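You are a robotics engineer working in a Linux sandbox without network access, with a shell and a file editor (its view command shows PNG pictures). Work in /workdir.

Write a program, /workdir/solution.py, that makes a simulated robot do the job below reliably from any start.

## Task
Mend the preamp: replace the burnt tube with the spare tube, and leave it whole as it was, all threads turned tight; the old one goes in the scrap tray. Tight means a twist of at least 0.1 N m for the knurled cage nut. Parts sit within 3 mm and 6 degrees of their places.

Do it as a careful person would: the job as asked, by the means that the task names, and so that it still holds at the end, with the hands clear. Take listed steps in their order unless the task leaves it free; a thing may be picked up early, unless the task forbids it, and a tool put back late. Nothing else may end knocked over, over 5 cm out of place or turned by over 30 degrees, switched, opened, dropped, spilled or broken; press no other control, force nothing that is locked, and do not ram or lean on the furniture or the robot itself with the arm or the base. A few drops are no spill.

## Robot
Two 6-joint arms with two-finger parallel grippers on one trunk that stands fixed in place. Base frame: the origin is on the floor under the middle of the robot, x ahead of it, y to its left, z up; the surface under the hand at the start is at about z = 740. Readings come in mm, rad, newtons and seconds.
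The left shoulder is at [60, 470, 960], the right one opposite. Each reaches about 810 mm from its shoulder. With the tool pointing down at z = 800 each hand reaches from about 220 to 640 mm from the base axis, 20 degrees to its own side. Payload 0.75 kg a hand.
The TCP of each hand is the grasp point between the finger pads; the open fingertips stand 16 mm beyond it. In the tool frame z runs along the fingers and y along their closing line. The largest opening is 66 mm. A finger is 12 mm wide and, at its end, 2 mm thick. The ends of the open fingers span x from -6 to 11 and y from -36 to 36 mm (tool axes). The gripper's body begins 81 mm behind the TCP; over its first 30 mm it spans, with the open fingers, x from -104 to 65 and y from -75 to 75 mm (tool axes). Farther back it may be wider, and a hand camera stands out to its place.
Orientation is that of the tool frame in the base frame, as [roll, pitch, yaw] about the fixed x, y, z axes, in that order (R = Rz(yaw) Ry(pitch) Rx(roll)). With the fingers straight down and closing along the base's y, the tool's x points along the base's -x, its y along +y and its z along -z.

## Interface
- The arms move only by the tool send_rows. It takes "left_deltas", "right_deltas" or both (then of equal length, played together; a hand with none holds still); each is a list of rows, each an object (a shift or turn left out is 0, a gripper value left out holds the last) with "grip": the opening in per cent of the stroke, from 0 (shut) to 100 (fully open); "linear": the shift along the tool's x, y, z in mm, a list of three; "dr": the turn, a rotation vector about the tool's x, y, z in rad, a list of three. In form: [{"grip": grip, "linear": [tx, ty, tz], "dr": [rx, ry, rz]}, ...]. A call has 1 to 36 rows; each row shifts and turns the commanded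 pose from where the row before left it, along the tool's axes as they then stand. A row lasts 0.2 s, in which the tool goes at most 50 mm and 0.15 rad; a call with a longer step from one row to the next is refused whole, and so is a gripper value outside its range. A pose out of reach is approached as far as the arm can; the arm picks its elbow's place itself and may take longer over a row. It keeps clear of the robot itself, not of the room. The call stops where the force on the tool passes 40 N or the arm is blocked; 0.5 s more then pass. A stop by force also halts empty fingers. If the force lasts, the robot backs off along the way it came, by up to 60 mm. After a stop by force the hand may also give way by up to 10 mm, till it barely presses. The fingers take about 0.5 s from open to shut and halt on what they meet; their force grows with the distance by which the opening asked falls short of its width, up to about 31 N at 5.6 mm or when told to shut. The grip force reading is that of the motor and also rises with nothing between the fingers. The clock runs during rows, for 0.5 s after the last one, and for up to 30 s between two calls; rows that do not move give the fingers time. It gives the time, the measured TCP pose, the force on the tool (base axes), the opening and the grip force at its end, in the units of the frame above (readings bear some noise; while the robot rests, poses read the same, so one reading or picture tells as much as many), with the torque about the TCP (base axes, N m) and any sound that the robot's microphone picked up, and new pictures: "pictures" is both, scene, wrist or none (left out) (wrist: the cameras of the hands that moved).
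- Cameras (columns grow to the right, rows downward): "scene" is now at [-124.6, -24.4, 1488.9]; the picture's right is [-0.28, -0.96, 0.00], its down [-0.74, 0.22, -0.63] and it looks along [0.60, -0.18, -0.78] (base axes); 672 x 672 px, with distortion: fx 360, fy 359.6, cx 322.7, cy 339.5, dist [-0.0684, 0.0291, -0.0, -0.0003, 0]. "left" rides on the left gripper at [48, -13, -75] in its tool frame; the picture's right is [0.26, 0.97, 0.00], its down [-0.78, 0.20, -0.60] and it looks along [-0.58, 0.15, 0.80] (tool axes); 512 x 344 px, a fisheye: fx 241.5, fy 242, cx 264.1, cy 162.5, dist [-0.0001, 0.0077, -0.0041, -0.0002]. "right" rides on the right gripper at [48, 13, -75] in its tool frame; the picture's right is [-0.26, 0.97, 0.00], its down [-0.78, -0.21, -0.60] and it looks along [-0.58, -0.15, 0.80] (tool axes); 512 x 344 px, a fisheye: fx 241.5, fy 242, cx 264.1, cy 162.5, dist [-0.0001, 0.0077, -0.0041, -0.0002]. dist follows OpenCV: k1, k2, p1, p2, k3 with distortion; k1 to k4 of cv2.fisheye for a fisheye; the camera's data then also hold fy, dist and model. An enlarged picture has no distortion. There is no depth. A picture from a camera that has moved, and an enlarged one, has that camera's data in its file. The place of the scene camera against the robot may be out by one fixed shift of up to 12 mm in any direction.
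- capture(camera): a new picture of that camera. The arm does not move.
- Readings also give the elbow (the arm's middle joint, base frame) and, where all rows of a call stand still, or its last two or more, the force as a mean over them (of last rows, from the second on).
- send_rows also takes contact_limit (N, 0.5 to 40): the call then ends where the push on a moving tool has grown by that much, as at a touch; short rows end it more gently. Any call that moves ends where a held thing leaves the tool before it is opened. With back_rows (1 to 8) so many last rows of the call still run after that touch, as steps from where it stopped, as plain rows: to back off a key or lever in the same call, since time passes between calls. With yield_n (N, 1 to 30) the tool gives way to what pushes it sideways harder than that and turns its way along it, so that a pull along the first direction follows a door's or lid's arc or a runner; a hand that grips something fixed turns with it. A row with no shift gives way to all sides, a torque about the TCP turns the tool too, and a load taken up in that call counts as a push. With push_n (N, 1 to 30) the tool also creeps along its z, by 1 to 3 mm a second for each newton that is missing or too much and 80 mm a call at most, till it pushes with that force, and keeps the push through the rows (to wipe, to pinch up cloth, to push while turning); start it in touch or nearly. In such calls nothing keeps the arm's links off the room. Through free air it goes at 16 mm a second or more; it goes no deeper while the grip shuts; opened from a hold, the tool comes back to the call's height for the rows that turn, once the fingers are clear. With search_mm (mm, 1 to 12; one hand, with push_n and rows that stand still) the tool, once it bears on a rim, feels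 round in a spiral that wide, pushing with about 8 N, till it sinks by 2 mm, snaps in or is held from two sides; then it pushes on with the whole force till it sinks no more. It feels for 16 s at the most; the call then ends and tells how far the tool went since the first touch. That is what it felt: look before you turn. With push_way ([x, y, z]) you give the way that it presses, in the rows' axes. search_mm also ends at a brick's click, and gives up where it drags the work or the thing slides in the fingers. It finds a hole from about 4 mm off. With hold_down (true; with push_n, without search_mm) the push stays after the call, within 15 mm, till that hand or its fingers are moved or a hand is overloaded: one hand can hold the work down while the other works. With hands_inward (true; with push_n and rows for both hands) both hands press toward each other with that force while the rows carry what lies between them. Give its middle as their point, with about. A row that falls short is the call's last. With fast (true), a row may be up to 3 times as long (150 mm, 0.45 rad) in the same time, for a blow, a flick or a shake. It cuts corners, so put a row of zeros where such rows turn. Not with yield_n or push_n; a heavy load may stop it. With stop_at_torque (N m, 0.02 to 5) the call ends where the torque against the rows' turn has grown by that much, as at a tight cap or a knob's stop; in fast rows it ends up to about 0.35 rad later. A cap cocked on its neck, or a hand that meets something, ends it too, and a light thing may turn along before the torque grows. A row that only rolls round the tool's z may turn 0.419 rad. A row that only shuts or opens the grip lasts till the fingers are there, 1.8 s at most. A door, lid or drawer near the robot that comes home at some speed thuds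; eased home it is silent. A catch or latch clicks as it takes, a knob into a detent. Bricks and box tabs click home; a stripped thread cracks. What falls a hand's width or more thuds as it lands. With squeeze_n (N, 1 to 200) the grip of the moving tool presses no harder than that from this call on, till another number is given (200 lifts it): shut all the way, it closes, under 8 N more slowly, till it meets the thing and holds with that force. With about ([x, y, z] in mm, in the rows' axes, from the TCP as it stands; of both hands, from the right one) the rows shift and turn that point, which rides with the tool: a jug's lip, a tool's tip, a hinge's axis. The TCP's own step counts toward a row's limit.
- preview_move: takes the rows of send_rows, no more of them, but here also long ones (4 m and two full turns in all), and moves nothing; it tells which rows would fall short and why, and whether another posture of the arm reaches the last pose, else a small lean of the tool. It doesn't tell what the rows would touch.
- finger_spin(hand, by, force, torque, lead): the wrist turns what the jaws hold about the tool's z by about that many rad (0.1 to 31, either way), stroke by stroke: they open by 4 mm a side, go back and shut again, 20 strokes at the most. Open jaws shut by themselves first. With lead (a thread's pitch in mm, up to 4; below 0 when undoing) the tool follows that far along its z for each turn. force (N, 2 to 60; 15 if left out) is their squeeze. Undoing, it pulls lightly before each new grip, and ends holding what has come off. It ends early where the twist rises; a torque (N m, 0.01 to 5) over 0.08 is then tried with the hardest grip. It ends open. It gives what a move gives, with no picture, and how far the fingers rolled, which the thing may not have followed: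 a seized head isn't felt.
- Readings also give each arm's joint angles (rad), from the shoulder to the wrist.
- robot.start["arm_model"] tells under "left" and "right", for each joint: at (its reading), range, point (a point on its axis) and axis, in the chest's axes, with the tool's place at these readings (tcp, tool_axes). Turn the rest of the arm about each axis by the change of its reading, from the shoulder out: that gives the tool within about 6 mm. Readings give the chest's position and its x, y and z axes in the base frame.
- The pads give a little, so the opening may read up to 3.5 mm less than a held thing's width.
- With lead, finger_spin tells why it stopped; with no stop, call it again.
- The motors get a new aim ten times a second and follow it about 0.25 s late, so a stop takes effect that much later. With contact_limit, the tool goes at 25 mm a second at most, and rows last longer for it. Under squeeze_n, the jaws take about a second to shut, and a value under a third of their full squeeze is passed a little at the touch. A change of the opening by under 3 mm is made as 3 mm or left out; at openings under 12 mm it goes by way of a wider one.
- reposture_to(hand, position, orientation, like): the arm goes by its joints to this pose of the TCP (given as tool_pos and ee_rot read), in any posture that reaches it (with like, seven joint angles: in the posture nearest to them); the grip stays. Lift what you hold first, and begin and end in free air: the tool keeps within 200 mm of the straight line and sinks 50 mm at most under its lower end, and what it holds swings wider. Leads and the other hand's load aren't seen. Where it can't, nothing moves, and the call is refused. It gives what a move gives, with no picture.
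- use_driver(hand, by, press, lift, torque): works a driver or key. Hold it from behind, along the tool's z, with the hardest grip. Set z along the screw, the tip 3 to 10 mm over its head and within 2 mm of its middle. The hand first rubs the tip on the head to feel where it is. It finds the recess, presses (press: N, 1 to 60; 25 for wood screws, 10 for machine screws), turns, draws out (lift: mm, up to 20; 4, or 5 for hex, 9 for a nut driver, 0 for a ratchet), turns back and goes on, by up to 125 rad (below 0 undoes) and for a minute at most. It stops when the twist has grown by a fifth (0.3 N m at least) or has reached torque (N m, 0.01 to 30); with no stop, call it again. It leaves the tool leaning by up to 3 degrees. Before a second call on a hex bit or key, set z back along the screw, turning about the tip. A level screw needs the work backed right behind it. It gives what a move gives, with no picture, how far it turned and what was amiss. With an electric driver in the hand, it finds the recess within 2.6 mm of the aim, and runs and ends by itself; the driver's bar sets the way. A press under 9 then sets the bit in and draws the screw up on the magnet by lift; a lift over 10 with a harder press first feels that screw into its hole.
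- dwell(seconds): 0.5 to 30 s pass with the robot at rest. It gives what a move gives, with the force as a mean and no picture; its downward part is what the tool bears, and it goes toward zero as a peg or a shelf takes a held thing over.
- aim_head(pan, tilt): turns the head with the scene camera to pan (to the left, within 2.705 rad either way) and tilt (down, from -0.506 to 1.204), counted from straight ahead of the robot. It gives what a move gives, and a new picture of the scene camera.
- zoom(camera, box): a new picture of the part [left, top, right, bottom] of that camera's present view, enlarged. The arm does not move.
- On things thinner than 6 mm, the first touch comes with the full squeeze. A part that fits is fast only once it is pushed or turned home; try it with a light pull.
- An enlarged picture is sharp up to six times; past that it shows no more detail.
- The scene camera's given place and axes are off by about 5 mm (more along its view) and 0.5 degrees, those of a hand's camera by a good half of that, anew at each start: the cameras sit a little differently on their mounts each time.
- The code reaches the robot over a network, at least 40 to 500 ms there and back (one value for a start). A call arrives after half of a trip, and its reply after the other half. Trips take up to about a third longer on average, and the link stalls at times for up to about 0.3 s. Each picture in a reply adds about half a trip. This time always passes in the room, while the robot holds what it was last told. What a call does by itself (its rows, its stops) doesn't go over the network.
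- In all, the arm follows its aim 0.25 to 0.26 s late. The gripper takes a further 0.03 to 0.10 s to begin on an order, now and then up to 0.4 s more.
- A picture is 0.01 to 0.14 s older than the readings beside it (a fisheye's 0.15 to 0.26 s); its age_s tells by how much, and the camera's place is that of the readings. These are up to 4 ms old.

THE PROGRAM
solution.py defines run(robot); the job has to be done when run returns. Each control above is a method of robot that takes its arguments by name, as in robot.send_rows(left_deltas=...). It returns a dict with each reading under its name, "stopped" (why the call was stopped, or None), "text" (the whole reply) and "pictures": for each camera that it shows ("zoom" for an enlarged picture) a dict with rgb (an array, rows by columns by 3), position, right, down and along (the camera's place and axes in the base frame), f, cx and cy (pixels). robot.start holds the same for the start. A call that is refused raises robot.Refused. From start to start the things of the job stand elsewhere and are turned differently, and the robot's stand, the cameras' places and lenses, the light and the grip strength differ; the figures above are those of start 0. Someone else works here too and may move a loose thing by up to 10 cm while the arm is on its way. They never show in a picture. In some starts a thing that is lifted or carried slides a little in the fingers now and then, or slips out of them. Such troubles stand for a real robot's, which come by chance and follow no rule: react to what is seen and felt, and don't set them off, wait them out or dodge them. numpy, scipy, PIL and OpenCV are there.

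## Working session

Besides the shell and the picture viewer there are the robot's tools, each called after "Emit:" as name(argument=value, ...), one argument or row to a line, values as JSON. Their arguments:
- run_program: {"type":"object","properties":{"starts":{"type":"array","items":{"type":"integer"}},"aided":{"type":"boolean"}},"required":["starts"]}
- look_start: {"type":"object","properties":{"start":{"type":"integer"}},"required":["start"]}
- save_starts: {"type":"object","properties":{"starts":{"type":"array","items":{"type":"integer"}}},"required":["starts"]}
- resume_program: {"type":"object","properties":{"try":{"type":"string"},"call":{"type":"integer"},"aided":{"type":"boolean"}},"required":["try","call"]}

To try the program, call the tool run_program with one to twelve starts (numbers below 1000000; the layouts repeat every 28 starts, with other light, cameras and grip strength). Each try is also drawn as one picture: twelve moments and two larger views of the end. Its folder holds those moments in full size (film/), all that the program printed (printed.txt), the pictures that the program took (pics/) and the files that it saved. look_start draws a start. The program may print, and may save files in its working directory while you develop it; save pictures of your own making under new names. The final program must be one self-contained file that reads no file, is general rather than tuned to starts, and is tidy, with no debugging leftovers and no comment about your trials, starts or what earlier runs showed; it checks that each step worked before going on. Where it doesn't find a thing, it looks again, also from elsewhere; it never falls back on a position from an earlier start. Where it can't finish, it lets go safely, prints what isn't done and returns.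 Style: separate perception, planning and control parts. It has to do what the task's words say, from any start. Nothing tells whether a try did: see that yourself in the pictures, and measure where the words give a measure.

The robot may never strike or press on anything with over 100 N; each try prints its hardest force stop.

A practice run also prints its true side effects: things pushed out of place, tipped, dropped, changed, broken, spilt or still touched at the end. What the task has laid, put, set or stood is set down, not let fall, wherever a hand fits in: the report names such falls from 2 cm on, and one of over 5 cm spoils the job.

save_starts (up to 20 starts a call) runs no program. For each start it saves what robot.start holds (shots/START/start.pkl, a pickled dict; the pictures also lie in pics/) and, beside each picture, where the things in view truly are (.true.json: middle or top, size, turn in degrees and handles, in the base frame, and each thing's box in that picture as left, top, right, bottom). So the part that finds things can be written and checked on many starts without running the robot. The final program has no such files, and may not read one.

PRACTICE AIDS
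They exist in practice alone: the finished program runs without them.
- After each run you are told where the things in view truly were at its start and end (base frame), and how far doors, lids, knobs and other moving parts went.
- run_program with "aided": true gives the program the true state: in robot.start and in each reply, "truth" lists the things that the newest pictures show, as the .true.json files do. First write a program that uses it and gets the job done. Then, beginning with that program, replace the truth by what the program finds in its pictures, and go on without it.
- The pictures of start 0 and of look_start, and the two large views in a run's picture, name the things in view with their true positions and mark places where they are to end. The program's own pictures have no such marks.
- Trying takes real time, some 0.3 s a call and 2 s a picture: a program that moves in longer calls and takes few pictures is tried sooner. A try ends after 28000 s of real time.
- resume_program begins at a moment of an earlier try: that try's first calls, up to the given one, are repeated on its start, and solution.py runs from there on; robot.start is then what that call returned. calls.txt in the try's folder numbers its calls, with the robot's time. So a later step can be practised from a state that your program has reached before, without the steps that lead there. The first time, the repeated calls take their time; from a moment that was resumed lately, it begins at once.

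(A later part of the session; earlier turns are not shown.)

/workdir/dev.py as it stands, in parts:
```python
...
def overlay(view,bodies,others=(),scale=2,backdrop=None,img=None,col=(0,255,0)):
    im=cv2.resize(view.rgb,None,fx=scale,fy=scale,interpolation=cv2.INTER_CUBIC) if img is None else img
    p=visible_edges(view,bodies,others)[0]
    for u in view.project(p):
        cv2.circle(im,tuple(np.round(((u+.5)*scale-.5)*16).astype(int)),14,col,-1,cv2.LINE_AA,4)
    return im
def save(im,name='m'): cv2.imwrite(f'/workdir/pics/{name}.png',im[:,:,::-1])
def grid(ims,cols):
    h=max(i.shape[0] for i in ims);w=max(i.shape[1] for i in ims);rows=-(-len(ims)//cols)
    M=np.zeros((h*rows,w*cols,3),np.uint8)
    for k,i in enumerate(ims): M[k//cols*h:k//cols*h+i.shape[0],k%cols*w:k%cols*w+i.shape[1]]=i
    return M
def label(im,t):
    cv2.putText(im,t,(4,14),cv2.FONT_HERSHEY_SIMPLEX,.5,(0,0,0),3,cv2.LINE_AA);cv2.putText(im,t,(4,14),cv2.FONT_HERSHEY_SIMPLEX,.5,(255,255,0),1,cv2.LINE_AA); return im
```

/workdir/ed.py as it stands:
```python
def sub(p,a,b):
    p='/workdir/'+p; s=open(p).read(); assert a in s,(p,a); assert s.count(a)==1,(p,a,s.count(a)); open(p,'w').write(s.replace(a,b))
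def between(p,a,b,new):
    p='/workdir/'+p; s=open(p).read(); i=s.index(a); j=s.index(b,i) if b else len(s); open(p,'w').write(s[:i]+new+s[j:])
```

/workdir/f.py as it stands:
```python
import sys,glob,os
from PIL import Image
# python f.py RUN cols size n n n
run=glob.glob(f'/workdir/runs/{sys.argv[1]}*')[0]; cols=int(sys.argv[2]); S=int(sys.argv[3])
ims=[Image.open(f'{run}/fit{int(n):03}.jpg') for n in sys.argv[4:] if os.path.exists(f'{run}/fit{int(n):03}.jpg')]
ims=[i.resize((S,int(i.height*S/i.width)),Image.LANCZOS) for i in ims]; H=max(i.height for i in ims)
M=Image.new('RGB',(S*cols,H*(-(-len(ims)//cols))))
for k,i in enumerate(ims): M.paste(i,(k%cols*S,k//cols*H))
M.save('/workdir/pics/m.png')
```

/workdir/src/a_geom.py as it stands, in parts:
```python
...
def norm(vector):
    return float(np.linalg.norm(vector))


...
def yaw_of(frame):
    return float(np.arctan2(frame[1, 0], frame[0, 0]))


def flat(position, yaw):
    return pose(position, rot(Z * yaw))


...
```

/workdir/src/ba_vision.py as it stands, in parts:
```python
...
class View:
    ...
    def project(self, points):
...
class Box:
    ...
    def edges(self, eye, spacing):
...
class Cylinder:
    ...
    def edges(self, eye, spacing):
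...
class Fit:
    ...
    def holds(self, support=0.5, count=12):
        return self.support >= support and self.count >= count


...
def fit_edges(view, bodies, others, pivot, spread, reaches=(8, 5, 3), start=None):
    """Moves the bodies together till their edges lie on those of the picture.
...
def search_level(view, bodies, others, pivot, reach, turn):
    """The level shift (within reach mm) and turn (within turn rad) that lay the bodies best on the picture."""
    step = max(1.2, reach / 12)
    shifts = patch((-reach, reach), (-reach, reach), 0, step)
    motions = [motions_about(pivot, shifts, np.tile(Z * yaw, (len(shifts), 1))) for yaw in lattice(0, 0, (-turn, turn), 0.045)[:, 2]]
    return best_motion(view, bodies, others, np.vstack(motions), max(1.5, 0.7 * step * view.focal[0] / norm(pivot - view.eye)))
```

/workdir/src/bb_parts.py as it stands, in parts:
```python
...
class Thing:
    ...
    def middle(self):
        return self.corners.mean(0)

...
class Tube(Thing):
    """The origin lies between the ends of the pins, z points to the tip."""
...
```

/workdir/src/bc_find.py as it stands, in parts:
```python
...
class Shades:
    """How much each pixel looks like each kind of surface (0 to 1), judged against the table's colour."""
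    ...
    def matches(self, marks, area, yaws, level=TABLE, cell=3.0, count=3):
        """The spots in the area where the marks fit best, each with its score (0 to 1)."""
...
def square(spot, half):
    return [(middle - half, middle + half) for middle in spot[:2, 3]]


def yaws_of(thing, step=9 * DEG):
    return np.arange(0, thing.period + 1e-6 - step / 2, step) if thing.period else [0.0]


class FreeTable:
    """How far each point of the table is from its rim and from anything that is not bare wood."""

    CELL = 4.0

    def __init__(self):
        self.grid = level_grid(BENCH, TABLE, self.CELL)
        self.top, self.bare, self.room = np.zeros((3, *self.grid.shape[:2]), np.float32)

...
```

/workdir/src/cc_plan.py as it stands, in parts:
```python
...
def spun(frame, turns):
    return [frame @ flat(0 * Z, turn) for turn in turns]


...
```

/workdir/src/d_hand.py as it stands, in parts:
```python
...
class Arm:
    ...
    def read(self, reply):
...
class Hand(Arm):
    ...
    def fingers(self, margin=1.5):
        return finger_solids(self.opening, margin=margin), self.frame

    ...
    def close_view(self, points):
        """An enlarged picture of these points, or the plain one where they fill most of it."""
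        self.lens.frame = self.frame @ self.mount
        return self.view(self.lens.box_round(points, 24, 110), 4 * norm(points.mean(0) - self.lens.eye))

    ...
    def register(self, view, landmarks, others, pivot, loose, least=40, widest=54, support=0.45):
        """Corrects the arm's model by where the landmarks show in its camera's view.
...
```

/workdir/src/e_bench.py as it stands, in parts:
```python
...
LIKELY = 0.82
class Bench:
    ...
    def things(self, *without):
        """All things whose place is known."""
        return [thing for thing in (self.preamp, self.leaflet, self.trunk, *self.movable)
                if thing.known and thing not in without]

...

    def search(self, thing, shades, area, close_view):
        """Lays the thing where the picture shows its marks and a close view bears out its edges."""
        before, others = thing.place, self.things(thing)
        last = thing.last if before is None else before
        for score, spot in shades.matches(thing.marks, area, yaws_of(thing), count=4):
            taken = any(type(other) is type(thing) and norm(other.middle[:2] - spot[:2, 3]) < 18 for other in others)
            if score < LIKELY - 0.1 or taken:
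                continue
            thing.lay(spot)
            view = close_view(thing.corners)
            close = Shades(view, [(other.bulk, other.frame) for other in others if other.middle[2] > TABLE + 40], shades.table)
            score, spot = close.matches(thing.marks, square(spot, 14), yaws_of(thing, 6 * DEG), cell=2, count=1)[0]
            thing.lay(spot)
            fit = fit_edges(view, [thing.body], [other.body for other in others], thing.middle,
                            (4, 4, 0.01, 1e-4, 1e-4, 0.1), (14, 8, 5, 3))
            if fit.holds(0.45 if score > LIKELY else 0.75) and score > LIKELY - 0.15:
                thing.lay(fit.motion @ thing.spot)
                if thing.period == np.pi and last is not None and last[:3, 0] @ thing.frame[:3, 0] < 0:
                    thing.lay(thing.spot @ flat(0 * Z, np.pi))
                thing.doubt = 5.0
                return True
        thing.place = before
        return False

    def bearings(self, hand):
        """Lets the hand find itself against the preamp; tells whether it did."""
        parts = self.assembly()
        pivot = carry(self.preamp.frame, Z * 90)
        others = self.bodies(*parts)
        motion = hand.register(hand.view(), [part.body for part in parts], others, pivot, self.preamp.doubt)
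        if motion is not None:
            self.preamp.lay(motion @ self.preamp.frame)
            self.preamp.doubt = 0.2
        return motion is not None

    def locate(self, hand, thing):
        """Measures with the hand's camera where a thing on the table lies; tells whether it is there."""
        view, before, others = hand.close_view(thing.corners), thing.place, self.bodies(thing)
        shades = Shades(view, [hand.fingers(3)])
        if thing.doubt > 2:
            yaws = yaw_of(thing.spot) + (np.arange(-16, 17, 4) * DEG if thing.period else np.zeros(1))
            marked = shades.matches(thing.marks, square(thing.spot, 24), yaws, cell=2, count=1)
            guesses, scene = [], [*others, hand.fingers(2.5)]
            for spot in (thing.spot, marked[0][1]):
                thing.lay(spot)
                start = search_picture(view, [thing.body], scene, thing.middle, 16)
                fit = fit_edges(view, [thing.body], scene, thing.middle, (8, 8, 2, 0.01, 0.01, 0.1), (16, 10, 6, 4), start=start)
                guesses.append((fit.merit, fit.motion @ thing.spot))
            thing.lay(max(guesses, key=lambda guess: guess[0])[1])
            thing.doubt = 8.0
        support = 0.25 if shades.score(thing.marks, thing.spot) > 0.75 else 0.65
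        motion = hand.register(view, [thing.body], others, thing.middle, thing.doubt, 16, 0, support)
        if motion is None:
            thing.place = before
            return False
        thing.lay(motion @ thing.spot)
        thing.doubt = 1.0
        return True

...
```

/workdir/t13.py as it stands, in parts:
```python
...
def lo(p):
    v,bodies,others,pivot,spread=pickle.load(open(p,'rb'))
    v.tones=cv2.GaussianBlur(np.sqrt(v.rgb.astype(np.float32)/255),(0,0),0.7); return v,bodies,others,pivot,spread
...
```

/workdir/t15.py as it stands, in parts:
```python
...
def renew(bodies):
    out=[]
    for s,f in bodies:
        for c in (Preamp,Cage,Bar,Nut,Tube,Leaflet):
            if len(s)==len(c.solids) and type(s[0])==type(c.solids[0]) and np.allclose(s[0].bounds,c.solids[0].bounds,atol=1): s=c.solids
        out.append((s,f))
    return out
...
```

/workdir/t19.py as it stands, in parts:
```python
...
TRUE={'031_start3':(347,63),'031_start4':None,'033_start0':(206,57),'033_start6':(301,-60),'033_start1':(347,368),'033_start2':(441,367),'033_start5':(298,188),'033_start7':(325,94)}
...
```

```bash
cd /workdir; cat > /tmp/e.py <<'EOF'
import sys; sys.path.insert(0,'/workdir')
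from ed import *
between('src/e_bench.py','    def search(self, thing, shades, area, close_view):','    def bearings(self, hand):','''    def search(self, thing, shades, area, close_view):
        """Lays the thing where the picture shows its marks and a close view best bears out its edges."""
        before, others = thing.place, self.things(thing)
        last, best = thing.last if before is None else before, (0.0, None)
        tall = [(other.bulk, other.frame) for other in others if other.middle[2] > TABLE + 40]
        for score, spot in shades.matches(thing.marks, area, yaws_of(thing), count=4):
            taken = any(type(other) is type(thing) and norm(other.middle[:2] - spot[:2, 3]) < 18 for other in others)
            if score < LIKELY - 0.1 or taken or best[0] > 0.45:
                continue
            thing.lay(spot)
            view = close_view(thing.corners)
            close = Shades(view, tall, shades.table)
            spot = close.matches(thing.marks, square(spot, 14), yaws_of(thing, 6 * DEG), cell=2, count=1)[0][1]
            spots = spun(spot, (0, np.pi) if isinstance(thing, Tube) else (0,))
            support, score = lay_by_picture(thing, spots, close, [other.body for other in others])
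            if support > (0.4 if score > 0.75 else 0.7) and score > 0.67 and support * score > best[0]:
                best = support * score, thing.spot
        if best[1] is None:
            thing.place = before
            return False
        reversed_ = thing.period == np.pi and last is not None and last[:3, 0] @ best[1][:3, 0] < 0
        thing.lay(best[1] @ flat(0 * Z, np.pi * reversed_))
        thing.doubt = 5.0
        return True

''')
between('src/e_bench.py','            guesses, scene = [], [*others, hand.fingers(2.5)]','        motion = hand.register(view, [thing.body], others, thing.middle, thing.doubt, 16, 0, support)','''            lay_by_picture(thing, (thing.spot, marked[0][1]), shades, [*others, hand.fingers(2.5)])
            thing.doubt = 8.0
        support = 0.25 if shades.score(thing.marks, thing.spot) > 0.68 else 0.6
''')
sub('src/bc_find.py','''class FreeTable:''','''def lay_by_picture(thing, spots, shades, others):
    """Lays a thing near that one of the spots where the picture bears it out best; tells how well edges and marks do."""
    found = []
    for spot in spots:
        thing.lay(spot)
        start = search_level(shades.view, [thing.body], others, thing.middle, 15, 0.27 if thing.period else 0)
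        fit = fit_edges(shades.view, [thing.body], others, thing.middle, (8, 8, 2, 0.02, 0.02, 0.15), (6, 4, 3), start=start)
        spot = fit.motion @ thing.spot
        found.append((fit.support * fit.holds(0), shades.score(thing.marks, spot), spot))
    support, score, spot = max(found, key=lambda each: each[0] * each[1] ** 2)
    thing.lay(spot)
    return support, score


class FreeTable:''')
EOF
python /tmp/e.py; cat t15.py | head -30; cat t13.py | head -20
```

```text
from t13 import *
def renew(bodies):
    out=[]
    for s,f in bodies:
        for c in (Preamp,Cage,Bar,Nut,Tube,Leaflet):
            if len(s)==len(c.solids) and type(s[0])==type(c.solids[0]) and np.allclose(s[0].bounds,c.solids[0].bounds,atol=1): s=c.solids
        out.append((s,f))
    return out
if __name__=='__main__':
  ims=[]
  for p in sys.argv[2:]:
    v,bodies,others,pivot,doubt=lo(p); bodies=renew(bodies); others=renew(others)
    f=fit_edges(v,bodies,others,pivot,doubt,(14,10,6,4,3)); print(p,f.count,round(f.support,2),f.twist[:3],np.degrees(f.twist[3:]),np.sqrt(np.diag(f.covariance))*[1,1,1,57,57,57])
    ims.append(label(overlay(v,[(s,f.motion@fr) for s,fr in bodies],others,scale=560/v.width),p[-10:]))
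  save(grid(ims,int(sys.argv[1])))
from dev import *
def lo(p):
    v,bodies,others,pivot,spread=pickle.load(open(p,'rb'))
    v.tones=cv2.GaussianBlur(np.sqrt(v.rgb.astype(np.float32)/255),(0,0),0.7); return v,bodies,others,pivot,spread
if __name__=='__main__':
  for p in sys.argv[1:]:
    v,bodies,others,pivot,doubt=lo(p)
    blur=v.focal[0]*np.sqrt(np.trace(doubt[:3,:3]))/norm(pivot-v.eye)
    print(p,'blur',blur,np.sqrt(np.diag(doubt))*[1,1,1,57,57,57])
    for name,start,re in (('none',None,(8,5,3)),('none10',None,(10,8,5,3)),('none14',None,(14,10,8,5,3)),('search',search_edges(v,bodies,others,pivot,max(8,3*blur)),(10,8,5,3)),('search',search_edges(v,bodies,others,pivot,max(14,3*blur)),(6,4,3))):
        f=fit_edges(v,bodies,others,pivot,doubt,re,start=start); print('  ',name,f.count,round(f.support,2),f.twist[:3],np.degrees(f.twist[3:]), 'chi',round(float(np.sqrt(f.twist@np.linalg.solve(doubt,f.twist))),1))
```

```bash
cd /workdir; cat > t20.py <<'EOF'
from t15 import *
import re,time
from t19 import TRUE
ims=[]
for run,t in TRUE.items():
    txt=open(f'runs/{run}/printed.txt').read(); k=0
    for m in re.finditer(r'fit#(\d+) (search|register) n=(\d+) s=([\d.]+)',txt):
        v,bodies,others,pivot,doubt=lo(f'runs/{run}/fit{int(m[1]):03}.pkl'); bodies=renew(bodies); others=renew(others)
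        if len(bodies)!=1 or bodies[0][0] is not Tube.solids: continue
        T=Tube('t',bodies[0][1]); true=m[2]=='register' or (t is not None and norm(T.middle[:2]-t)<18)
        if T.middle[2]>780: continue
        sh=Shades(v,others[-1:] if m[2]=='register' else [])
        y0=yaw_of(T.spot)
        su,sc=lay_by_picture(T,spun(T.spot,(0,np.pi) if m[2]=='search' else (0,)),sh,others)
        print(run[-6:],m[1],m[2],'TRUE ' if true else 'false',f'marks {sc:.2f} s= {su:.2f} prod {su*sc:.2f} yaw {np.degrees(y0):.0f}->{np.degrees(yaw_of(T.spot)):.0f} at {T.middle[:2]}')
        if run=='033_start2' and true or (not true and sc>.67 and su>.35):
            im=overlay(v,[T.body],others,scale=1); c=v.project(T.middle).astype(int); r=int(60*v.focal[0]/norm(T.middle-v.eye))
            im=cv2.resize(im[max(c[1]-r,0):c[1]+r,max(c[0]-r,0):c[0]+r],(300,300),interpolation=cv2.INTER_AREA); ims.append(label(im,f'{run[-1]} {m[1]} {su:.2f} {sc:.2f}'))
save(grid(ims,4))
EOF
python t20.py | awk '{print}' | head -120
```

```text
start3 16 search TRUE  marks 0.87 s= 0.70 prod 0.61 yaw -102->-94 at [340.14  66.59]
start3 290 register TRUE  marks 0.91 s= 0.66 prod 0.59 yaw -93->-93 at [340.57  66.5 ]
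start3 293 register TRUE  marks 0.89 s= 0.69 prod 0.61 yaw -93->-93 at [340.6   66.29]
start4 13 search false marks 0.87 s= 0.82 prod 0.71 yaw 0->-2 at [551.17 275.25]
start4 244 register TRUE  marks 0.87 s= 0.66 prod 0.58 yaw -2->-2 at [546.54 277.79]
start4 247 register TRUE  marks 0.92 s= 0.72 prod 0.67 yaw -2->-2 at [546.61 275.36]
start4 266 register TRUE  marks 0.87 s= 0.42 prod 0.37 yaw -120->-117 at [471.65 283.41]
start4 269 register TRUE  marks 0.87 s= 0.63 prod 0.54 yaw -120->-120 at [468.98 281.31]
start0 13 search false marks 0.72 s= 0.22 prod 0.16 yaw -84->-77 at [301.81 569.54]
start0 14 search false marks 0.60 s= 0.24 prod 0.14 yaw 174->179 at [ 385.28 -415.88]
start0 15 search false marks 0.60 s= 0.21 prod 0.13 yaw 96->91 at [ 446.65 -430.75]
start0 16 search false marks 0.79 s= 0.21 prod 0.16 yaw -162->-168 at [378.63 534.89]
start0 45 search false marks 0.61 s= 0.24 prod 0.15 yaw 174->179 at [ 385.67 -415.85]
start0 46 search false marks 0.72 s= 0.21 prod 0.15 yaw -84->-78 at [301.08 569.64]
start0 47 search false marks 0.78 s= 0.19 prod 0.15 yaw -162->-168 at [378.4  535.07]
start0 48 search false marks 0.62 s= 0.20 prod 0.12 yaw 96->91 at [ 446.63 -430.75]
start0 52 search false marks 0.74 s= 0.22 prod 0.16 yaw -84->-78 at [302.57 566.65]
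start0 53 search false marks 0.58 s= 0.27 prod 0.16 yaw 174->179 at [ 396.13 -415.86]
start0 54 search false marks 0.75 s= 0.15 prod 0.11 yaw -162->-171 at [378.95 535.36]
start0 55 search false marks 0.47 s= 0.24 prod 0.11 yaw 0->0 at [ 466.3  -416.08]
start0 60 search TRUE  marks 0.87 s= 0.57 prod 0.50 yaw -66->-72 at [196.75  57.32]
start0 249 register TRUE  marks 0.73 s= 0.35 prod 0.26 yaw -73->-76 at [192.29  62.29]
start0 256 search false marks 0.60 s= 0.23 prod 0.14 yaw 174->179 at [ 385.65 -416.07]
start0 257 search false marks 0.60 s= 0.19 prod 0.12 yaw 96->90 at [ 446.82 -428.49]
start0 258 search false marks 0.74 s= 0.22 prod 0.16 yaw 12->9 at [420.92 756.44]
start0 259 search false marks 0.42 s= 0.22 prod 0.09 yaw 0->0 at [ 466.59 -416.23]
start0 264 search TRUE  marks 0.87 s= 0.57 prod 0.50 yaw -60->-72 at [197.15  52.64]
start0 265 search false marks 0.85 s= 0.23 prod 0.20 yaw 72->89 at [192.25  92.34]
start0 266 search TRUE  marks 0.73 s= 0.21 prod 0.16 yaw 66->48 at [203.38  85.45]
start0 267 search false marks 0.57 s= 0.25 prod 0.14 yaw -84->-98 at [197.   19.7]
start0 273 search TRUE  marks 0.87 s= 0.56 prod 0.48 yaw -78->-73 at [196.38  58.93]
start0 274 search TRUE  marks 0.87 s= 0.55 prod 0.48 yaw -78->-73 at [196.36  58.93]
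start0 280 search false marks 0.73 s= 0.26 prod 0.19 yaw -84->101 at [201.42  54.79]
start0 281 search false marks 0.70 s= 0.23 prod 0.16 yaw -84->109 at [199.91  53.61]
start0 282 search TRUE  marks 0.88 s= 0.61 prod 0.53 yaw -84->-72 at [195.35  58.86]
start0 287 search false marks 0.19 s= 0.03 prod 0.01 yaw 0->-172 at [ 158.61 -135.74]
start0 288 search false marks 0.26 s= 0.03 prod 0.01 yaw 6->-173 at [ 156.76 -207.4 ]
start0 289 search false marks 0.18 s= 0.02 prod 0.00 yaw -6->-179 at [ 158.47 -116.96]
start0 290 search false marks 0.23 s= 0.05 prod 0.01 yaw 0->174 at [153.8 -73.5]
start0 295 search false marks 0.56 s= 0.09 prod 0.05 yaw -90->-93 at [285.69 427.6 ]
start0 300 search false marks 0.62 s= 0.23 prod 0.14 yaw -78->-66 at [310.8  574.36]
start0 301 search false marks 0.23 s= 0.17 prod 0.04 yaw -138->-143 at [281.7  582.98]
start0 302 search false marks 0.76 s= 0.15 prod 0.12 yaw -96->-83 at [296.69 595.32]
start0 308 search false marks 0.71 s= 0.25 prod 0.18 yaw 162->179 at [ 401.03 -413.68]
start0 320 search false marks 0.60 s= 0.25 prod 0.15 yaw 174->179 at [ 385.79 -416.07]
start0 321 search false marks 0.45 s= 0.24 prod 0.11 yaw 0->0 at [ 466.58 -416.17]
start0 322 search false marks 0.76 s= 0.20 prod 0.16 yaw 12->10 at [421.85 757.12]
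start0 323 search false marks 0.79 s= 0.25 prod 0.20 yaw 66->48 at [294.13 669.76]
start0 328 search TRUE  marks 0.89 s= 0.62 prod 0.55 yaw -60->-73 at [197.02  53.04]
start0 329 search false marks 0.86 s= 0.26 prod 0.22 yaw 72->91 at [191.46  92.32]
start0 330 search TRUE  marks 0.89 s= 0.60 prod 0.53 yaw -78->-73 at [196.92  53.23]
start0 331 search TRUE  marks 0.88 s= 0.58 prod 0.51 yaw -60->-73 at [196.92  53.58]
start0 337 search TRUE  marks 0.86 s= 0.58 prod 0.50 yaw -78->-73 at [196.32  59.03]
start0 338 search TRUE  marks 0.87 s= 0.55 prod 0.48 yaw -66->-73 at [196.19  58.93]
start0 344 search false marks 0.75 s= 0.30 prod 0.23 yaw -84->104 at [201.05  55.29]
start0 345 search TRUE  marks 0.69 s= 0.25 prod 0.17 yaw -84->103 at [201.54  53.09]
start0 346 search TRUE  marks 0.75 s= 0.36 prod 0.27 yaw -90->-103 at [188.93  56.98]
start0 351 search false marks 0.22 s= 0.01 prod 0.00 yaw -6->175 at [ 158.56 -180.4 ]
start0 352 search false marks 0.00 s= 0.05 prod 0.00 yaw 0->1 at [ 183.11 -117.36]
start0 353 search false marks 0.16 s= 0.02 prod 0.00 yaw 6->-174 at [ 159.49 -102.77]
start0 354 search false marks 0.00 s= 0.07 prod 0.00 yaw 6->2 at [183.38 -33.42]
start0 359 search false marks 0.57 s= 0.14 prod 0.08 yaw -90->-97 at [283.01 427.98]
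start0 364 search false marks 0.60 s= 0.20 prod 0.12 yaw -78->-61 at [312.66 573.32]
start0 365 search false marks 0.26 s= 0.22 prod 0.06 yaw -138->-142 at [280.97 583.31]
start0 366 search false marks 0.00 s= 0.19 prod 0.00 yaw -162->-154 at [276.   592.03]
start0 372 search false marks 0.73 s= 0.26 prod 0.19 yaw 162->179 at [ 396.09 -413.88]
start0 384 search false marks 0.60 s= 0.23 prod 0.14 yaw 174->179 at [ 386.09 -416.07]
start0 385 search false marks 0.57 s= 0.18 prod 0.10 yaw 96->91 at [ 446.85 -426.12]
start0 386 search false marks 0.70 s= 0.19 prod 0.14 yaw 12->6 at [420.63 755.84]
start0 387 search false marks 0.43 s= 0.22 prod 0.10 yaw 0->0 at [ 466.65 -416.15]
start0 392 search TRUE  marks 0.86 s= 0.59 prod 0.51 yaw -60->-73 at [196.67  52.9 ]
start0 393 search false marks 0.72 s= 0.33 prod 0.23 yaw 66->55 at [201.68  88.79]
start0 394 search TRUE  marks 0.87 s= 0.56 prod 0.49 yaw -54->-73 at [196.55  53.52]
start0 395 search TRUE  marks 0.87 s= 0.61 prod 0.54 yaw -66->-73 at [196.51  53.6 ]
start0 401 search TRUE  marks 0.87 s= 0.55 prod 0.48 yaw -66->-72 at [196.51  58.6 ]
start0 402 search false marks 0.88 s= 0.56 prod 0.49 yaw -84->-73 at [196.46  58.56]
start0 408 search false marks 0.74 s= 0.26 prod 0.19 yaw -90->101 at [201.4   54.72]
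start0 409 search false marks 0.73 s= 0.25 prod 0.18 yaw -84->103 at [200.43  54.75]
start0 410 search false marks 0.61 s= 0.19 prod 0.11 yaw -90->104 at [201.91  50.25]
start0 415 search false marks 0.24 s= 0.02 prod 0.00 yaw -6->178 at [ 156.3 -204.2]
start0 416 search false marks 0.24 s= 0.02 prod 0.01 yaw 6->-171 at [ 157.17 -126.99]
start0 417 search false marks 0.10 s= 0.04 prod 0.00 yaw 0->-173 at [159.79 -88.82]
start0 418 search false marks 0.21 s= 0.04 prod 0.01 yaw 0->-173 at [158.32 -60.41]
start0 423 search false marks 0.33 s= 0.12 prod 0.04 yaw -84->90 at [285.62 433.91]
start0 428 search false marks 0.00 s= 0.17 prod 0.00 yaw -6->7 at [486.98 554.45]
start0 429 search false marks 0.74 s= 0.12 prod 0.09 yaw 60->73 at [468.47 567.06]
start0 430 search false marks 0.66 s= 0.20 prod 0.13 yaw -78->-95 at [400.61 520.25]
start0 431 search false marks 0.57 s= 0.18 prod 0.10 yaw -120->-113 at [455.59 527.61]
start0 437 search false marks 0.71 s= 0.12 prod 0.09 yaw 150->164 at [ 400.15 -410.7 ]
start6 13 search TRUE  marks 0.81 s= 0.49 prod 0.40 yaw -150->-159 at [302.88 -63.89]
start6 14 search TRUE  marks 0.80 s= 0.50 prod 0.40 yaw -150->-159 at [302.85 -63.76]
start6 15 search false marks 0.73 s= 0.16 prod 0.12 yaw -90->-84 at [412.72 566.97]
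start6 16 search false marks 0.79 s= 0.26 prod 0.20 yaw -156->-168 at [491.72 528.3 ]
start6 45 search TRUE  marks 0.79 s= 0.57 prod 0.45 yaw -150->-155 at [303.09 -65.06]
start6 46 search TRUE  marks 0.78 s= 0.58 prod 0.46 yaw -150->-155 at [303.07 -65.  ]
start6 47 search false marks 0.72 s= 0.16 prod 0.12 yaw -90->-80 at [413.14 565.2 ]
start6 48 search false marks 0.72 s= 0.17 prod 0.12 yaw -156->-145 at [491.77 516.53]
start6 52 search TRUE  marks 0.82 s= 0.47 prod 0.39 yaw -150->-158 at [303.38 -64.16]
start6 53 search TRUE  marks 0.80 s= 0.56 prod 0.45 yaw -150->-155 at [303.15 -65.02]
start6 54 search false marks 0.73 s= 0.16 prod 0.12 yaw -90->-83 at [413.06 564.94]
start6 55 search false marks 0.79 s= 0.24 prod 0.19 yaw -156->-169 at [491.2  527.94]
start6 60 search TRUE  marks 0.86 s= 0.60 prod 0.52 yaw -150->-155 at [305.07 -59.06]
start6 61 search false marks 0.63 s= 0.13 prod 0.08 yaw -6->-15 at [ 208.62 -104.64]
start6 62 search false marks 0.45 s= 0.25 prod 0.11 yaw 6->1 at [231.49 -55.76]
start6 63 search false marks 0.33 s= 0.14 prod 0.04 yaw 6->-2 at [183.55 -27.13]
start6 69 search false marks 0.62 s= 0.24 prod 0.15 yaw 84->69 at [335.78 -44.46]
start6 70 search TRUE  marks 0.67 s= 0.19 prod 0.13 yaw 102->115 at [280.74 -58.16]
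start6 71 search false marks 0.71 s= 0.25 prod 0.17 yaw -18->-1 at [193.2  101.87]
start6 72 search false marks 0.00 s= 0.27 prod 0.00 yaw 0->-2 at [208.39 -38.54]
start6 78 search TRUE  marks 0.84 s= 0.58 prod 0.49 yaw -138->-154 at [308.75 -57.91]
start6 79 search false marks 0.86 s= 0.10 prod 0.09 yaw -6->3 at [ 188.96 -323.49]
start6 80 search false marks 0.90 s= 0.14 prod 0.12 yaw 6->8 at [ 188.31 -368.94]
start6 81 search false marks 0.88 s= 0.14 prod 0.12 yaw 0->6 at [ 188.34 -342.72]
start6 86 search false marks 0.47 s= 0.16 prod 0.08 yaw -66->-66 at [335.41 -72.83]
start6 87 search false marks 0.57 s= 0.19 prod 0.11 yaw -60->-62 at [335.53 -69.95]
start6 88 search false marks 0.39 s= 0.25 prod 0.10 yaw 114->113 at [316.64 -30.93]
start6 89 search false marks 0.47 s= 0.11 prod 0.05 yaw -150->-140 at [ 406.73 -176.16]
start6 95 search false marks 0.83 s= 0.23 prod 0.19 yaw -78->-89 at [231.2   80.19]
start6 106 search false marks 0.27 s= 0.17 prod 0.05 yaw -120->50 at [421.41 583.48]
start6 107 search false marks 0.29 s= 0.17 prod 0.05 yaw -120->53 at [422.13 583.01]
```

```bash
cd /workdir; grep -vE "fit#|wide" runs/033_start2/printed.txt | sed -n '/===== remove right nut/,/===== remove cage/p' | cut -c1-190 | tail -62 | head -50
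```

```text
  #81 t121 roll 5.58 -> 2.79 open 18.5 T -0.02 pos [453.81 -20.26 892.54]
  #82 t125 roll -5.59 -> -2.78 open 29.4 T 0.02 pos [454.45 -20.29 894.41]
  #89 t132 settle [-0.  -0.1  0.7] [-0.5  0.4 -0.1]
  #90 t133 clasp open 18.5 sq 21.4 [right nut: est-true [-0.3  0.   0.4] tilt 0.0/0 yaw -0.2/99.0 true [457.0, -28.0, 885.0]]
  #91 t137 roll 5.60 -> 2.78 open 18.5 T -0.02 pos [453.83 -20.59 893.83]
  #92 t138 press [0. 0. 4.] -> 1.3 open 18.5 F [-18.7 -17.4 -19.8]
  #93 t139 press [0.  0.  5.5] -> 2.6 open 18.5 F [-14.9 -14.9 -20.2]
  #94 t140 press [0.  0.  5.5] -> 6.1 open 18.2 F [-13.  -15.  -17.7]
   #95 send_rows: stopped in row 3 (right hand): the held thing left the tool; the commanded pose is now the measured one []
  #95 t142 press [0.  0.  5.5] -> 19.3 open 0.0 F [9.3 9.8 3.6]
Setback while trying to take the right nut off: the right nut has slipped out of the fingers.
===== recover
CHECKPOINT 096 call 96 t 143.4
  #98 t151 go right [ 250. -550. 1080.] miss [ 0.6 -0.3 -4.4] [ 0.4  0.3 -0.1] q [-0.45 -0.46  1.94  0.06  1.68 -0.46]
  #102 t153 find_preamp True [455.36  68.51 740.  ] yaw -0.14 offset [-1.72  8.53  0.  ] fix [-4.3  7.2  9. ] [-0.5 -0.3  0. ]
===== remove left nut
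CHECKPOINT 102 call 102 t 153.4
  #104 t162 go left [455. 157. 947.] miss [-1.5 -0.1  3.4] [ 0.3 -0.3 -0.3] q [ 0.68  0.61  1.05 -0.03  1.52 -2.8 ]
  #107 t164 glide True miss [-1.1 -0.4  1.3] [ 0.3 -0.1 -0.3] F [ 2.7 -0.9  5.1]
  #110 t167 glide True miss [-0.4 -0.8 -0. ] [-0.  -0.1 -0.2] F [ 1.3 -1.6  5.7]
  #110 t167 settle [-0.4 -0.8 -0. ] [-0.  -0.1 -0.2]
  #115 t172 settle [ 0.6  0.2 -0.9] [ 0.2 -0.8 -0.1]
  #116 t174 clasp open 18.5 sq 20.7 [left nut: est-true [ 0.1 -0.8  0. ] tilt 0.0/0 yaw -0.2/-90.0 true [457.0, 148.0, 881.0]]
  #117 t177 roll 5.60 -> 2.78 open 18.5 T 0.08 pos [454.79 155.77 893.79]
  #118 t181 roll -5.58 -> -2.80 open 29.4 T -0.03 pos [455.66 155.24 894.53]
  #122 t185 settle [0.1 0.4 0.5] [-0.3 -0.6  0.1]
  #123 t186 clasp open 18.5 sq 20.7 [left nut: est-true [ 0.1 -0.8 -0.1] tilt 0.0/0 yaw -0.2/-129.0 true [457.0, 148.0, 882.0]]
  #124 t190 roll 5.60 -> 2.78 open 18.5 T 0.07 pos [454.35 155.98 892.47]
  #125 t194 roll -5.58 -> -2.80 open 29.4 T -0.00 pos [455.81 155.97 893.69]
  #128 t197 settle [-0.8  0.2  0.2] [-0.6 -0.6 -0. ]
  #129 t198 clasp open 18.5 sq 21.2 [left nut: est-true [ 0.1 -0.8 -0.2] tilt 0.0/0 yaw -0.2/-167.0 true [457.0, 148.0, 883.0]]
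  #130 t202 roll 5.60 -> 2.79 open 18.5 T 0.03 pos [454.84 155.33 892.83]
  #131 t206 roll -5.59 -> -2.79 open 29.4 T -0.02 pos [455.18 154.73 894.39]
  #132 t207 settle [-0.1  0.7 -0.4] [-0.6 -0.7 -0. ]
  #133 t208 clasp open 18.5 sq 21.0 [left nut: est-true [ 0.1 -0.8 -0.3] tilt 0.0/0 yaw -0.2/157.0 true [457.0, 148.0, 884.0]]
  #134 t212 roll 5.60 -> 2.79 open 18.2 T 0.07 pos [455.05 154.94 894.13]
  #135 t216 roll -5.59 -> -2.79 open 29.4 T -0.10 pos [455.19 155.26 894.39]
  #135 t216 settle [-0.4  0.5 -0.8] [-0.8 -0.6 -0.4]
  #136 t217 clasp open 18.5 sq 20.3 [left nut: est-true [ 0.1 -0.8  0.6] tilt 0.0/0 yaw -0.2/122.0 true [457.0, 148.0, 884.0]]
  #137 t221 roll 5.59 -> 2.79 open 18.2 T 0.02 pos [455.09 154.82 894.91]
  #138 t225 roll -5.59 -> -2.78 open 29.4 T -0.02 pos [455.17 155.16 895.8 ]
  #139 t226 settle [0.2 0.2 0.1] [-0.6 -0.7 -0.2]
  #140 t227 clasp open 18.5 sq 20.6 [left nut: est-true [ 0.1 -0.8  0.4] tilt 0.0/0 yaw -0.2/85.0 true [457.0, 148.0, 885.0]]
  #141 t231 roll 5.59 -> 2.78 open 18.5 T 0.03 pos [454.67 155.63 894.33]
  #142 t232 press [0. 0. 4.] -> 0.2 open 18.5 F [ -2.5   2.3 -16.5]
  #143 t233 press [0.  0.  5.5] -> 0.1 open 18.5 F [  2.8  -2.4 -17.1]
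  #144 t234 glide True miss [ 0.  -0.  -0.4] [-0.1  0.1 -0. ] F [ 17.3 -15.6   0.2]
  #145 t238 roll -5.59 -> -2.78 open 29.4 T -0.06 pos [454.31 155.41 895.63]
  #145 t238 settle [ 0.5  0.4 -1.2] [-0.7 -0.7 -0.8]
  #146 t239 clasp open 18.5 sq 21.0 [left nut: est-true [ 0.1 -0.8  0.3] tilt 0.0/0 yaw -0.2/49.0 true [457.0, 148.0, 886.0]]
```

View /workdir/pics/m.png

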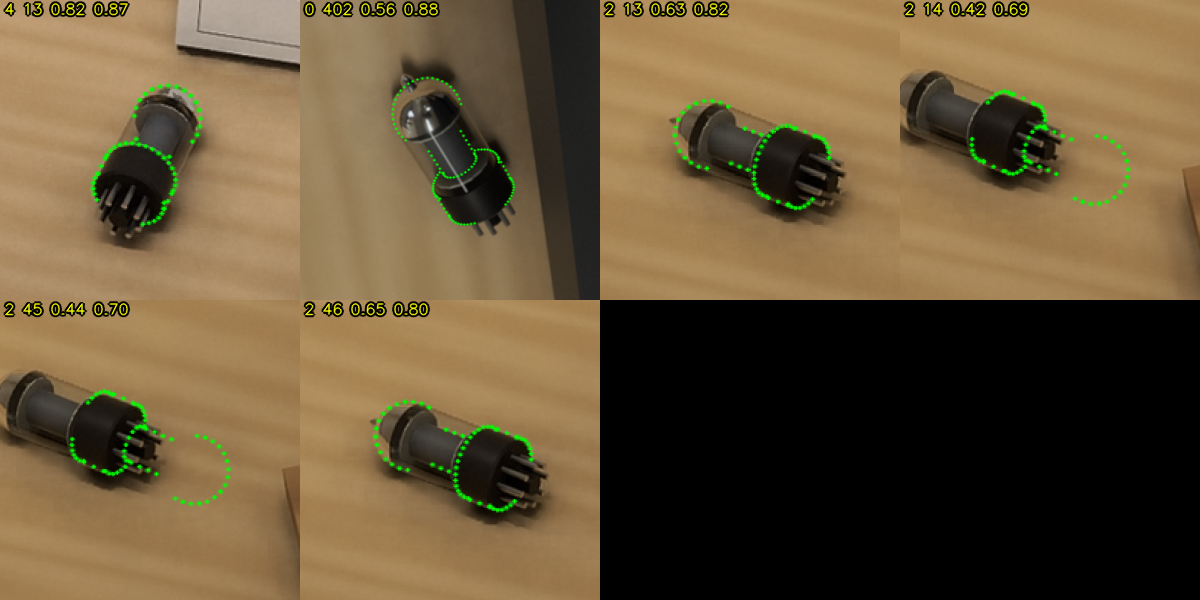

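```bash
cd /workdir; grep -vE "wide" runs/033_start1/printed.txt | sed -n '/===== fit spare/,/===== fit clamp/p' | cut -c1-220 | head -50; sed -n '276,281p' runs/033_start1/calls.txt | cut -c1-200
```

```text
===== fit spare tube
CHECKPOINT 256 call 256 t 462.5
  #258 t464 plan_carry spare tube l 5.3: [335. 387. 761.] lean 34 az 125 camdn e2.6 r1.9 -> [397.  68. 847.] lean 60 az 180 camup e1.7 r-1.4
  #258 t464 plan_carry spare tube l 7.5: [344. 378. 761.] lean 8 az -40 camup e2.2 r-0.1 -> [318. 674. 761.] lean 7 az -60 camup e2.2 r-0.3
  #260 t476 go right [ 250. -550. 1080.] miss [-1.  -1.9 -2.8] [-0.2  0.2 -0.4] q [-0.45 -0.49  1.97  0.05  1.63 -0.44]
  #261 t478 go left [344. 378. 816.] miss [-1.9 -2.8  0.1] [-0.   0.2 -0.3] q [ 0.36  0.26  2.15 -0.08  0.9  -0.35]
   fit#263 locate n=125 s=0.40 [ 2.8 -1.5 -3.2] [-0.  -0.  -2.4]
   fit#263 locate n=125 s=0.40 [-3.2  2.5 -3.1] [-0.  -0.  -2.4]
   fit#263 register n=125 s=0.43 [-0.   0.1 -2.9] [0.  0.1 0.1]
  #263 t479 locate True [spare tube: est-true [ 5.4 -2.5 -0.4] tilt 92.5/93 yaw 137.2/-138.0 true [347.0, 368.0, 754.0]]
  #264 t482 glide True miss [ 0.8  0.3 -0.2] [-0.1 -0.1  0.3] F [-8.1  2.2  4.6]
   fit#266 register n=132 s=0.36 [-0.2  0.   0. ] [-0.  -0.  -0.7]
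  #266 t483 locate True [spare tube: est-true [ 5.4 -2.5 -0.4] tilt 92.5/93 yaw 136.5/-138.0 true [347.0, 368.0, 754.0]]
  #267 t485 glide True miss [ 1.2 -0.2  0.4] [ 0.  -0.  -0.2] F [ 4.7 -1.8  5.5]
  #268 t486 settle [-0.5  0.3  0.9] [0.2 0.5 0.3]
  #269 t488 clasp open 23.9 sq 25.2 [spare tube: est-true [ 5.4 -2.5 -0.4] tilt 92.5/92 yaw 136.5/-137.0 true [347.0, 368.0, 754.0]]
  #270 t490 glide True miss [1.4 0.6 1.1] [-0.  -0.5 -0.2] F [ -3.   -0.3 -10.3]
   fit#272 fitted n=99 s=0.53 [0.  0.3 0.9] [-0.9 -0.9  0. ]
  #272 t491 measure_hold True open 23.9 [spare tube: est-true [ 3.8 -1.9  0.5] tilt 93.5/91 yaw 136.8/-136.0 true [348.0, 367.0, 800.0]]
  #273 t496 go left [318. 674. 804.] miss [ 1.  -1.4 -2.1] [-0.3 -0.2  0.1] q [-0.53  0.27  2.19 -0.27  0.74 -1.43]
   fit#275 fitted n=97 s=0.52 [-0.3  0.9  0.8] [-0.2 -0.2 -0.7]
  #275 t497 measure_hold True open 23.9 [spare tube: est-true [2.3 1.6 1.6] tilt 92.4/91 yaw 119.0/-152.0 true [318.0, 664.0, 800.0]]
  #276 t500 glide True miss [-0.9 -0.7 -2.5] [-0.2  0.4  0.3] F [3.4 2.5 5.9]
  #277 t501 glide True miss [ 0.5  0.2 -3.4] [ 0.1 -0.   0.1] F [-9.6 -6.4 21.8]
   #278 send_rows: stopped in row 2 (left hand): the force on the tool passed its limit at 40 N (the readings are from after the stop); the commanded pose is now the measured one []
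  #279 t504 glide True miss [-6.  -3.5 -5. ] [-0.5  1.3  0. ] F [-2.7 -2.7 -9.1]
  #279 t504 plan_carry spare tube l 1.1: [308. 690. 757.] lean 43 az 120 camup e2.0 r0.7 -> [401.  68. 852.] lean 50 az 180 camdn e1.6 r-1.2
  #281 t512 go left [308. 690. 812.] miss [-1.3 -2.3 -3.6] [-0.8  0.6 -0. ] q [-1.04  0.48  2.    0.67  1.21  0.56]
   fit#283 locate n=125 s=0.44 [-3.8 -0.7 -4.5] [-0.1 -0.   1.9]
   fit#283 locate n=125 s=0.45 [ 0.2 -0.7 -4.5] [-0.1 -0.   1.9]
   fit#283 register n=132 s=0.41 [-0.2  0.4 -3.4] [ 0.3  0.1 -0. ]
  #283 t513 locate True [spare tube: est-true [-0.2  0.4 -0.4] tilt 92.5/92 yaw 121.7/-154.0 true [318.0, 660.0, 754.0]]
  #284 t516 glide True miss [ 0.  -2.1  0.7] [-0.5  0.4  0. ] F [3.6 4.  5.7]
   fit#286 register n=128 s=0.54 [0.1 0.8 1.3] [-0.1 -0.1 -0.3]
  #286 t517 locate True [spare tube: est-true [-0.2  0.7 -0.4] tilt 92.5/92 yaw 121.4/-154.0 true [318.0, 660.0, 754.0]]
  #287 t519 glide True miss [ 0.1  0.4 -0. ] [ 0.1  0.1 -0.3] F [-6.8 -8.1  6.9]
  #287 t519 settle [ 0.1  0.4 -0. ] [ 0.1  0.1 -0.3]
  #288 t520 clasp open 24.7 sq 24.4 [spare tube: est-true [ 0.8  0.7 -0.4] tilt 92.5/92 yaw 121.4/-153.0 true [317.0, 660.0, 754.0]]
  #289 t523 glide True miss [-0.6 -0.4 -0.6] [0.1 0.2 0.1] F [ 7.  11.3 -9.8]
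   fit#291 fitted n=113 s=0.71 [-0.7  1.   2.2] [-0.2 -0.  -0.2]
  #291 t524 measure_hold True open 24.7 [spare tube: est-true [0.5 1.5 2.1] tilt 92.9/92 yaw 121.1/-154.0 true [317.0, 660.0, 800.0]]
  #293 t536 go left [403.  68. 896.] miss [ 0.   1.6 -1.5] [ 0.5 -0.2 -0. ] q [ 1.13  0.53  1.61 -1.11  0.91  1.78]
   fit#295 fitted n=78 s=0.55 [ 0.6  0.1 -1.6] [-0.2 -1.2 -0.1]
  #295 t537 measure_hold True open 24.7 [spare tube: est-true [-3.1 -0.6  0.9] tilt 1.2/1 yaw -0.4/156.0 true [411.0, 59.0, 874.0]]
   fit#296 register n=208 s=0.58 [-2.2 -1.4  0.7] [-0.   0.1 -0.4]
  #297 t540 glide True miss [ 0.2 -1.  -0.9] [ 0.1  0.1 -0. ] F [ 1.3 -4.8  5.6]
   fit#299 fitted n=92 s=0.62 [ 0.1  0.  -0. ] [-0.3 -0.4 -0.1]
  #299 t541 measure_hold True open 24.7 [spare tube: est-true [-1.6  0.4  0.2] tilt 0.5/2 yaw -0.4/156.0 true [408.0, 61.0, 847.0]]
   fit#300 register n=234 s=0.67 [-0.2  0.  -0.1] [ 0.1  0.1 -0.1]
  #305 t548 settle [0.5 0.5 0.6] [ 0.1 -0.1  0.3]
276 499.5 s send_rows
277 501.4 s send_rows
278 502.6 s send_rows
279 504.1 s send_rows
280 505.5 s send_rows
281 512.2 s send_rows
```

```bash
cd /workdir; ls runs/033_start1/pics | grep -E "^(25|26|27|28)" | tr '\n' ' '; python f.py 033_start1 3 480 275 283 286; grep -A12 "^278 " runs/033_start1/calls.txt | head -3; ls runs/033_start1 | grep -v fit | head -30
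```

```text
250_left.json 250_left.png 257_left.json 257_left.png 261_left.json 261_left.png 269_zoom.json 269_zoom.png 270_scene.json 270_scene.png 274_right.json 274_right.png 277_right.json 277_right.png 285_zoom.json 285_zoom.png 289_zoom.json 289_zoom.png 278 502.6 s send_rows
279 504.1 s send_rows
280 505.5 s send_rows
calls.txt
ck_002.pkl
ck_061.pkl
ck_129.pkl
ck_181.pkl
ck_204.pkl
ck_228.pkl
ck_256.pkl
ck_314.pkl
ck_351.pkl
ck_396.pkl
ck_470.pkl
ck_611.pkl
film
film.png
pics
printed.txt
solution.py
timing.txt
```

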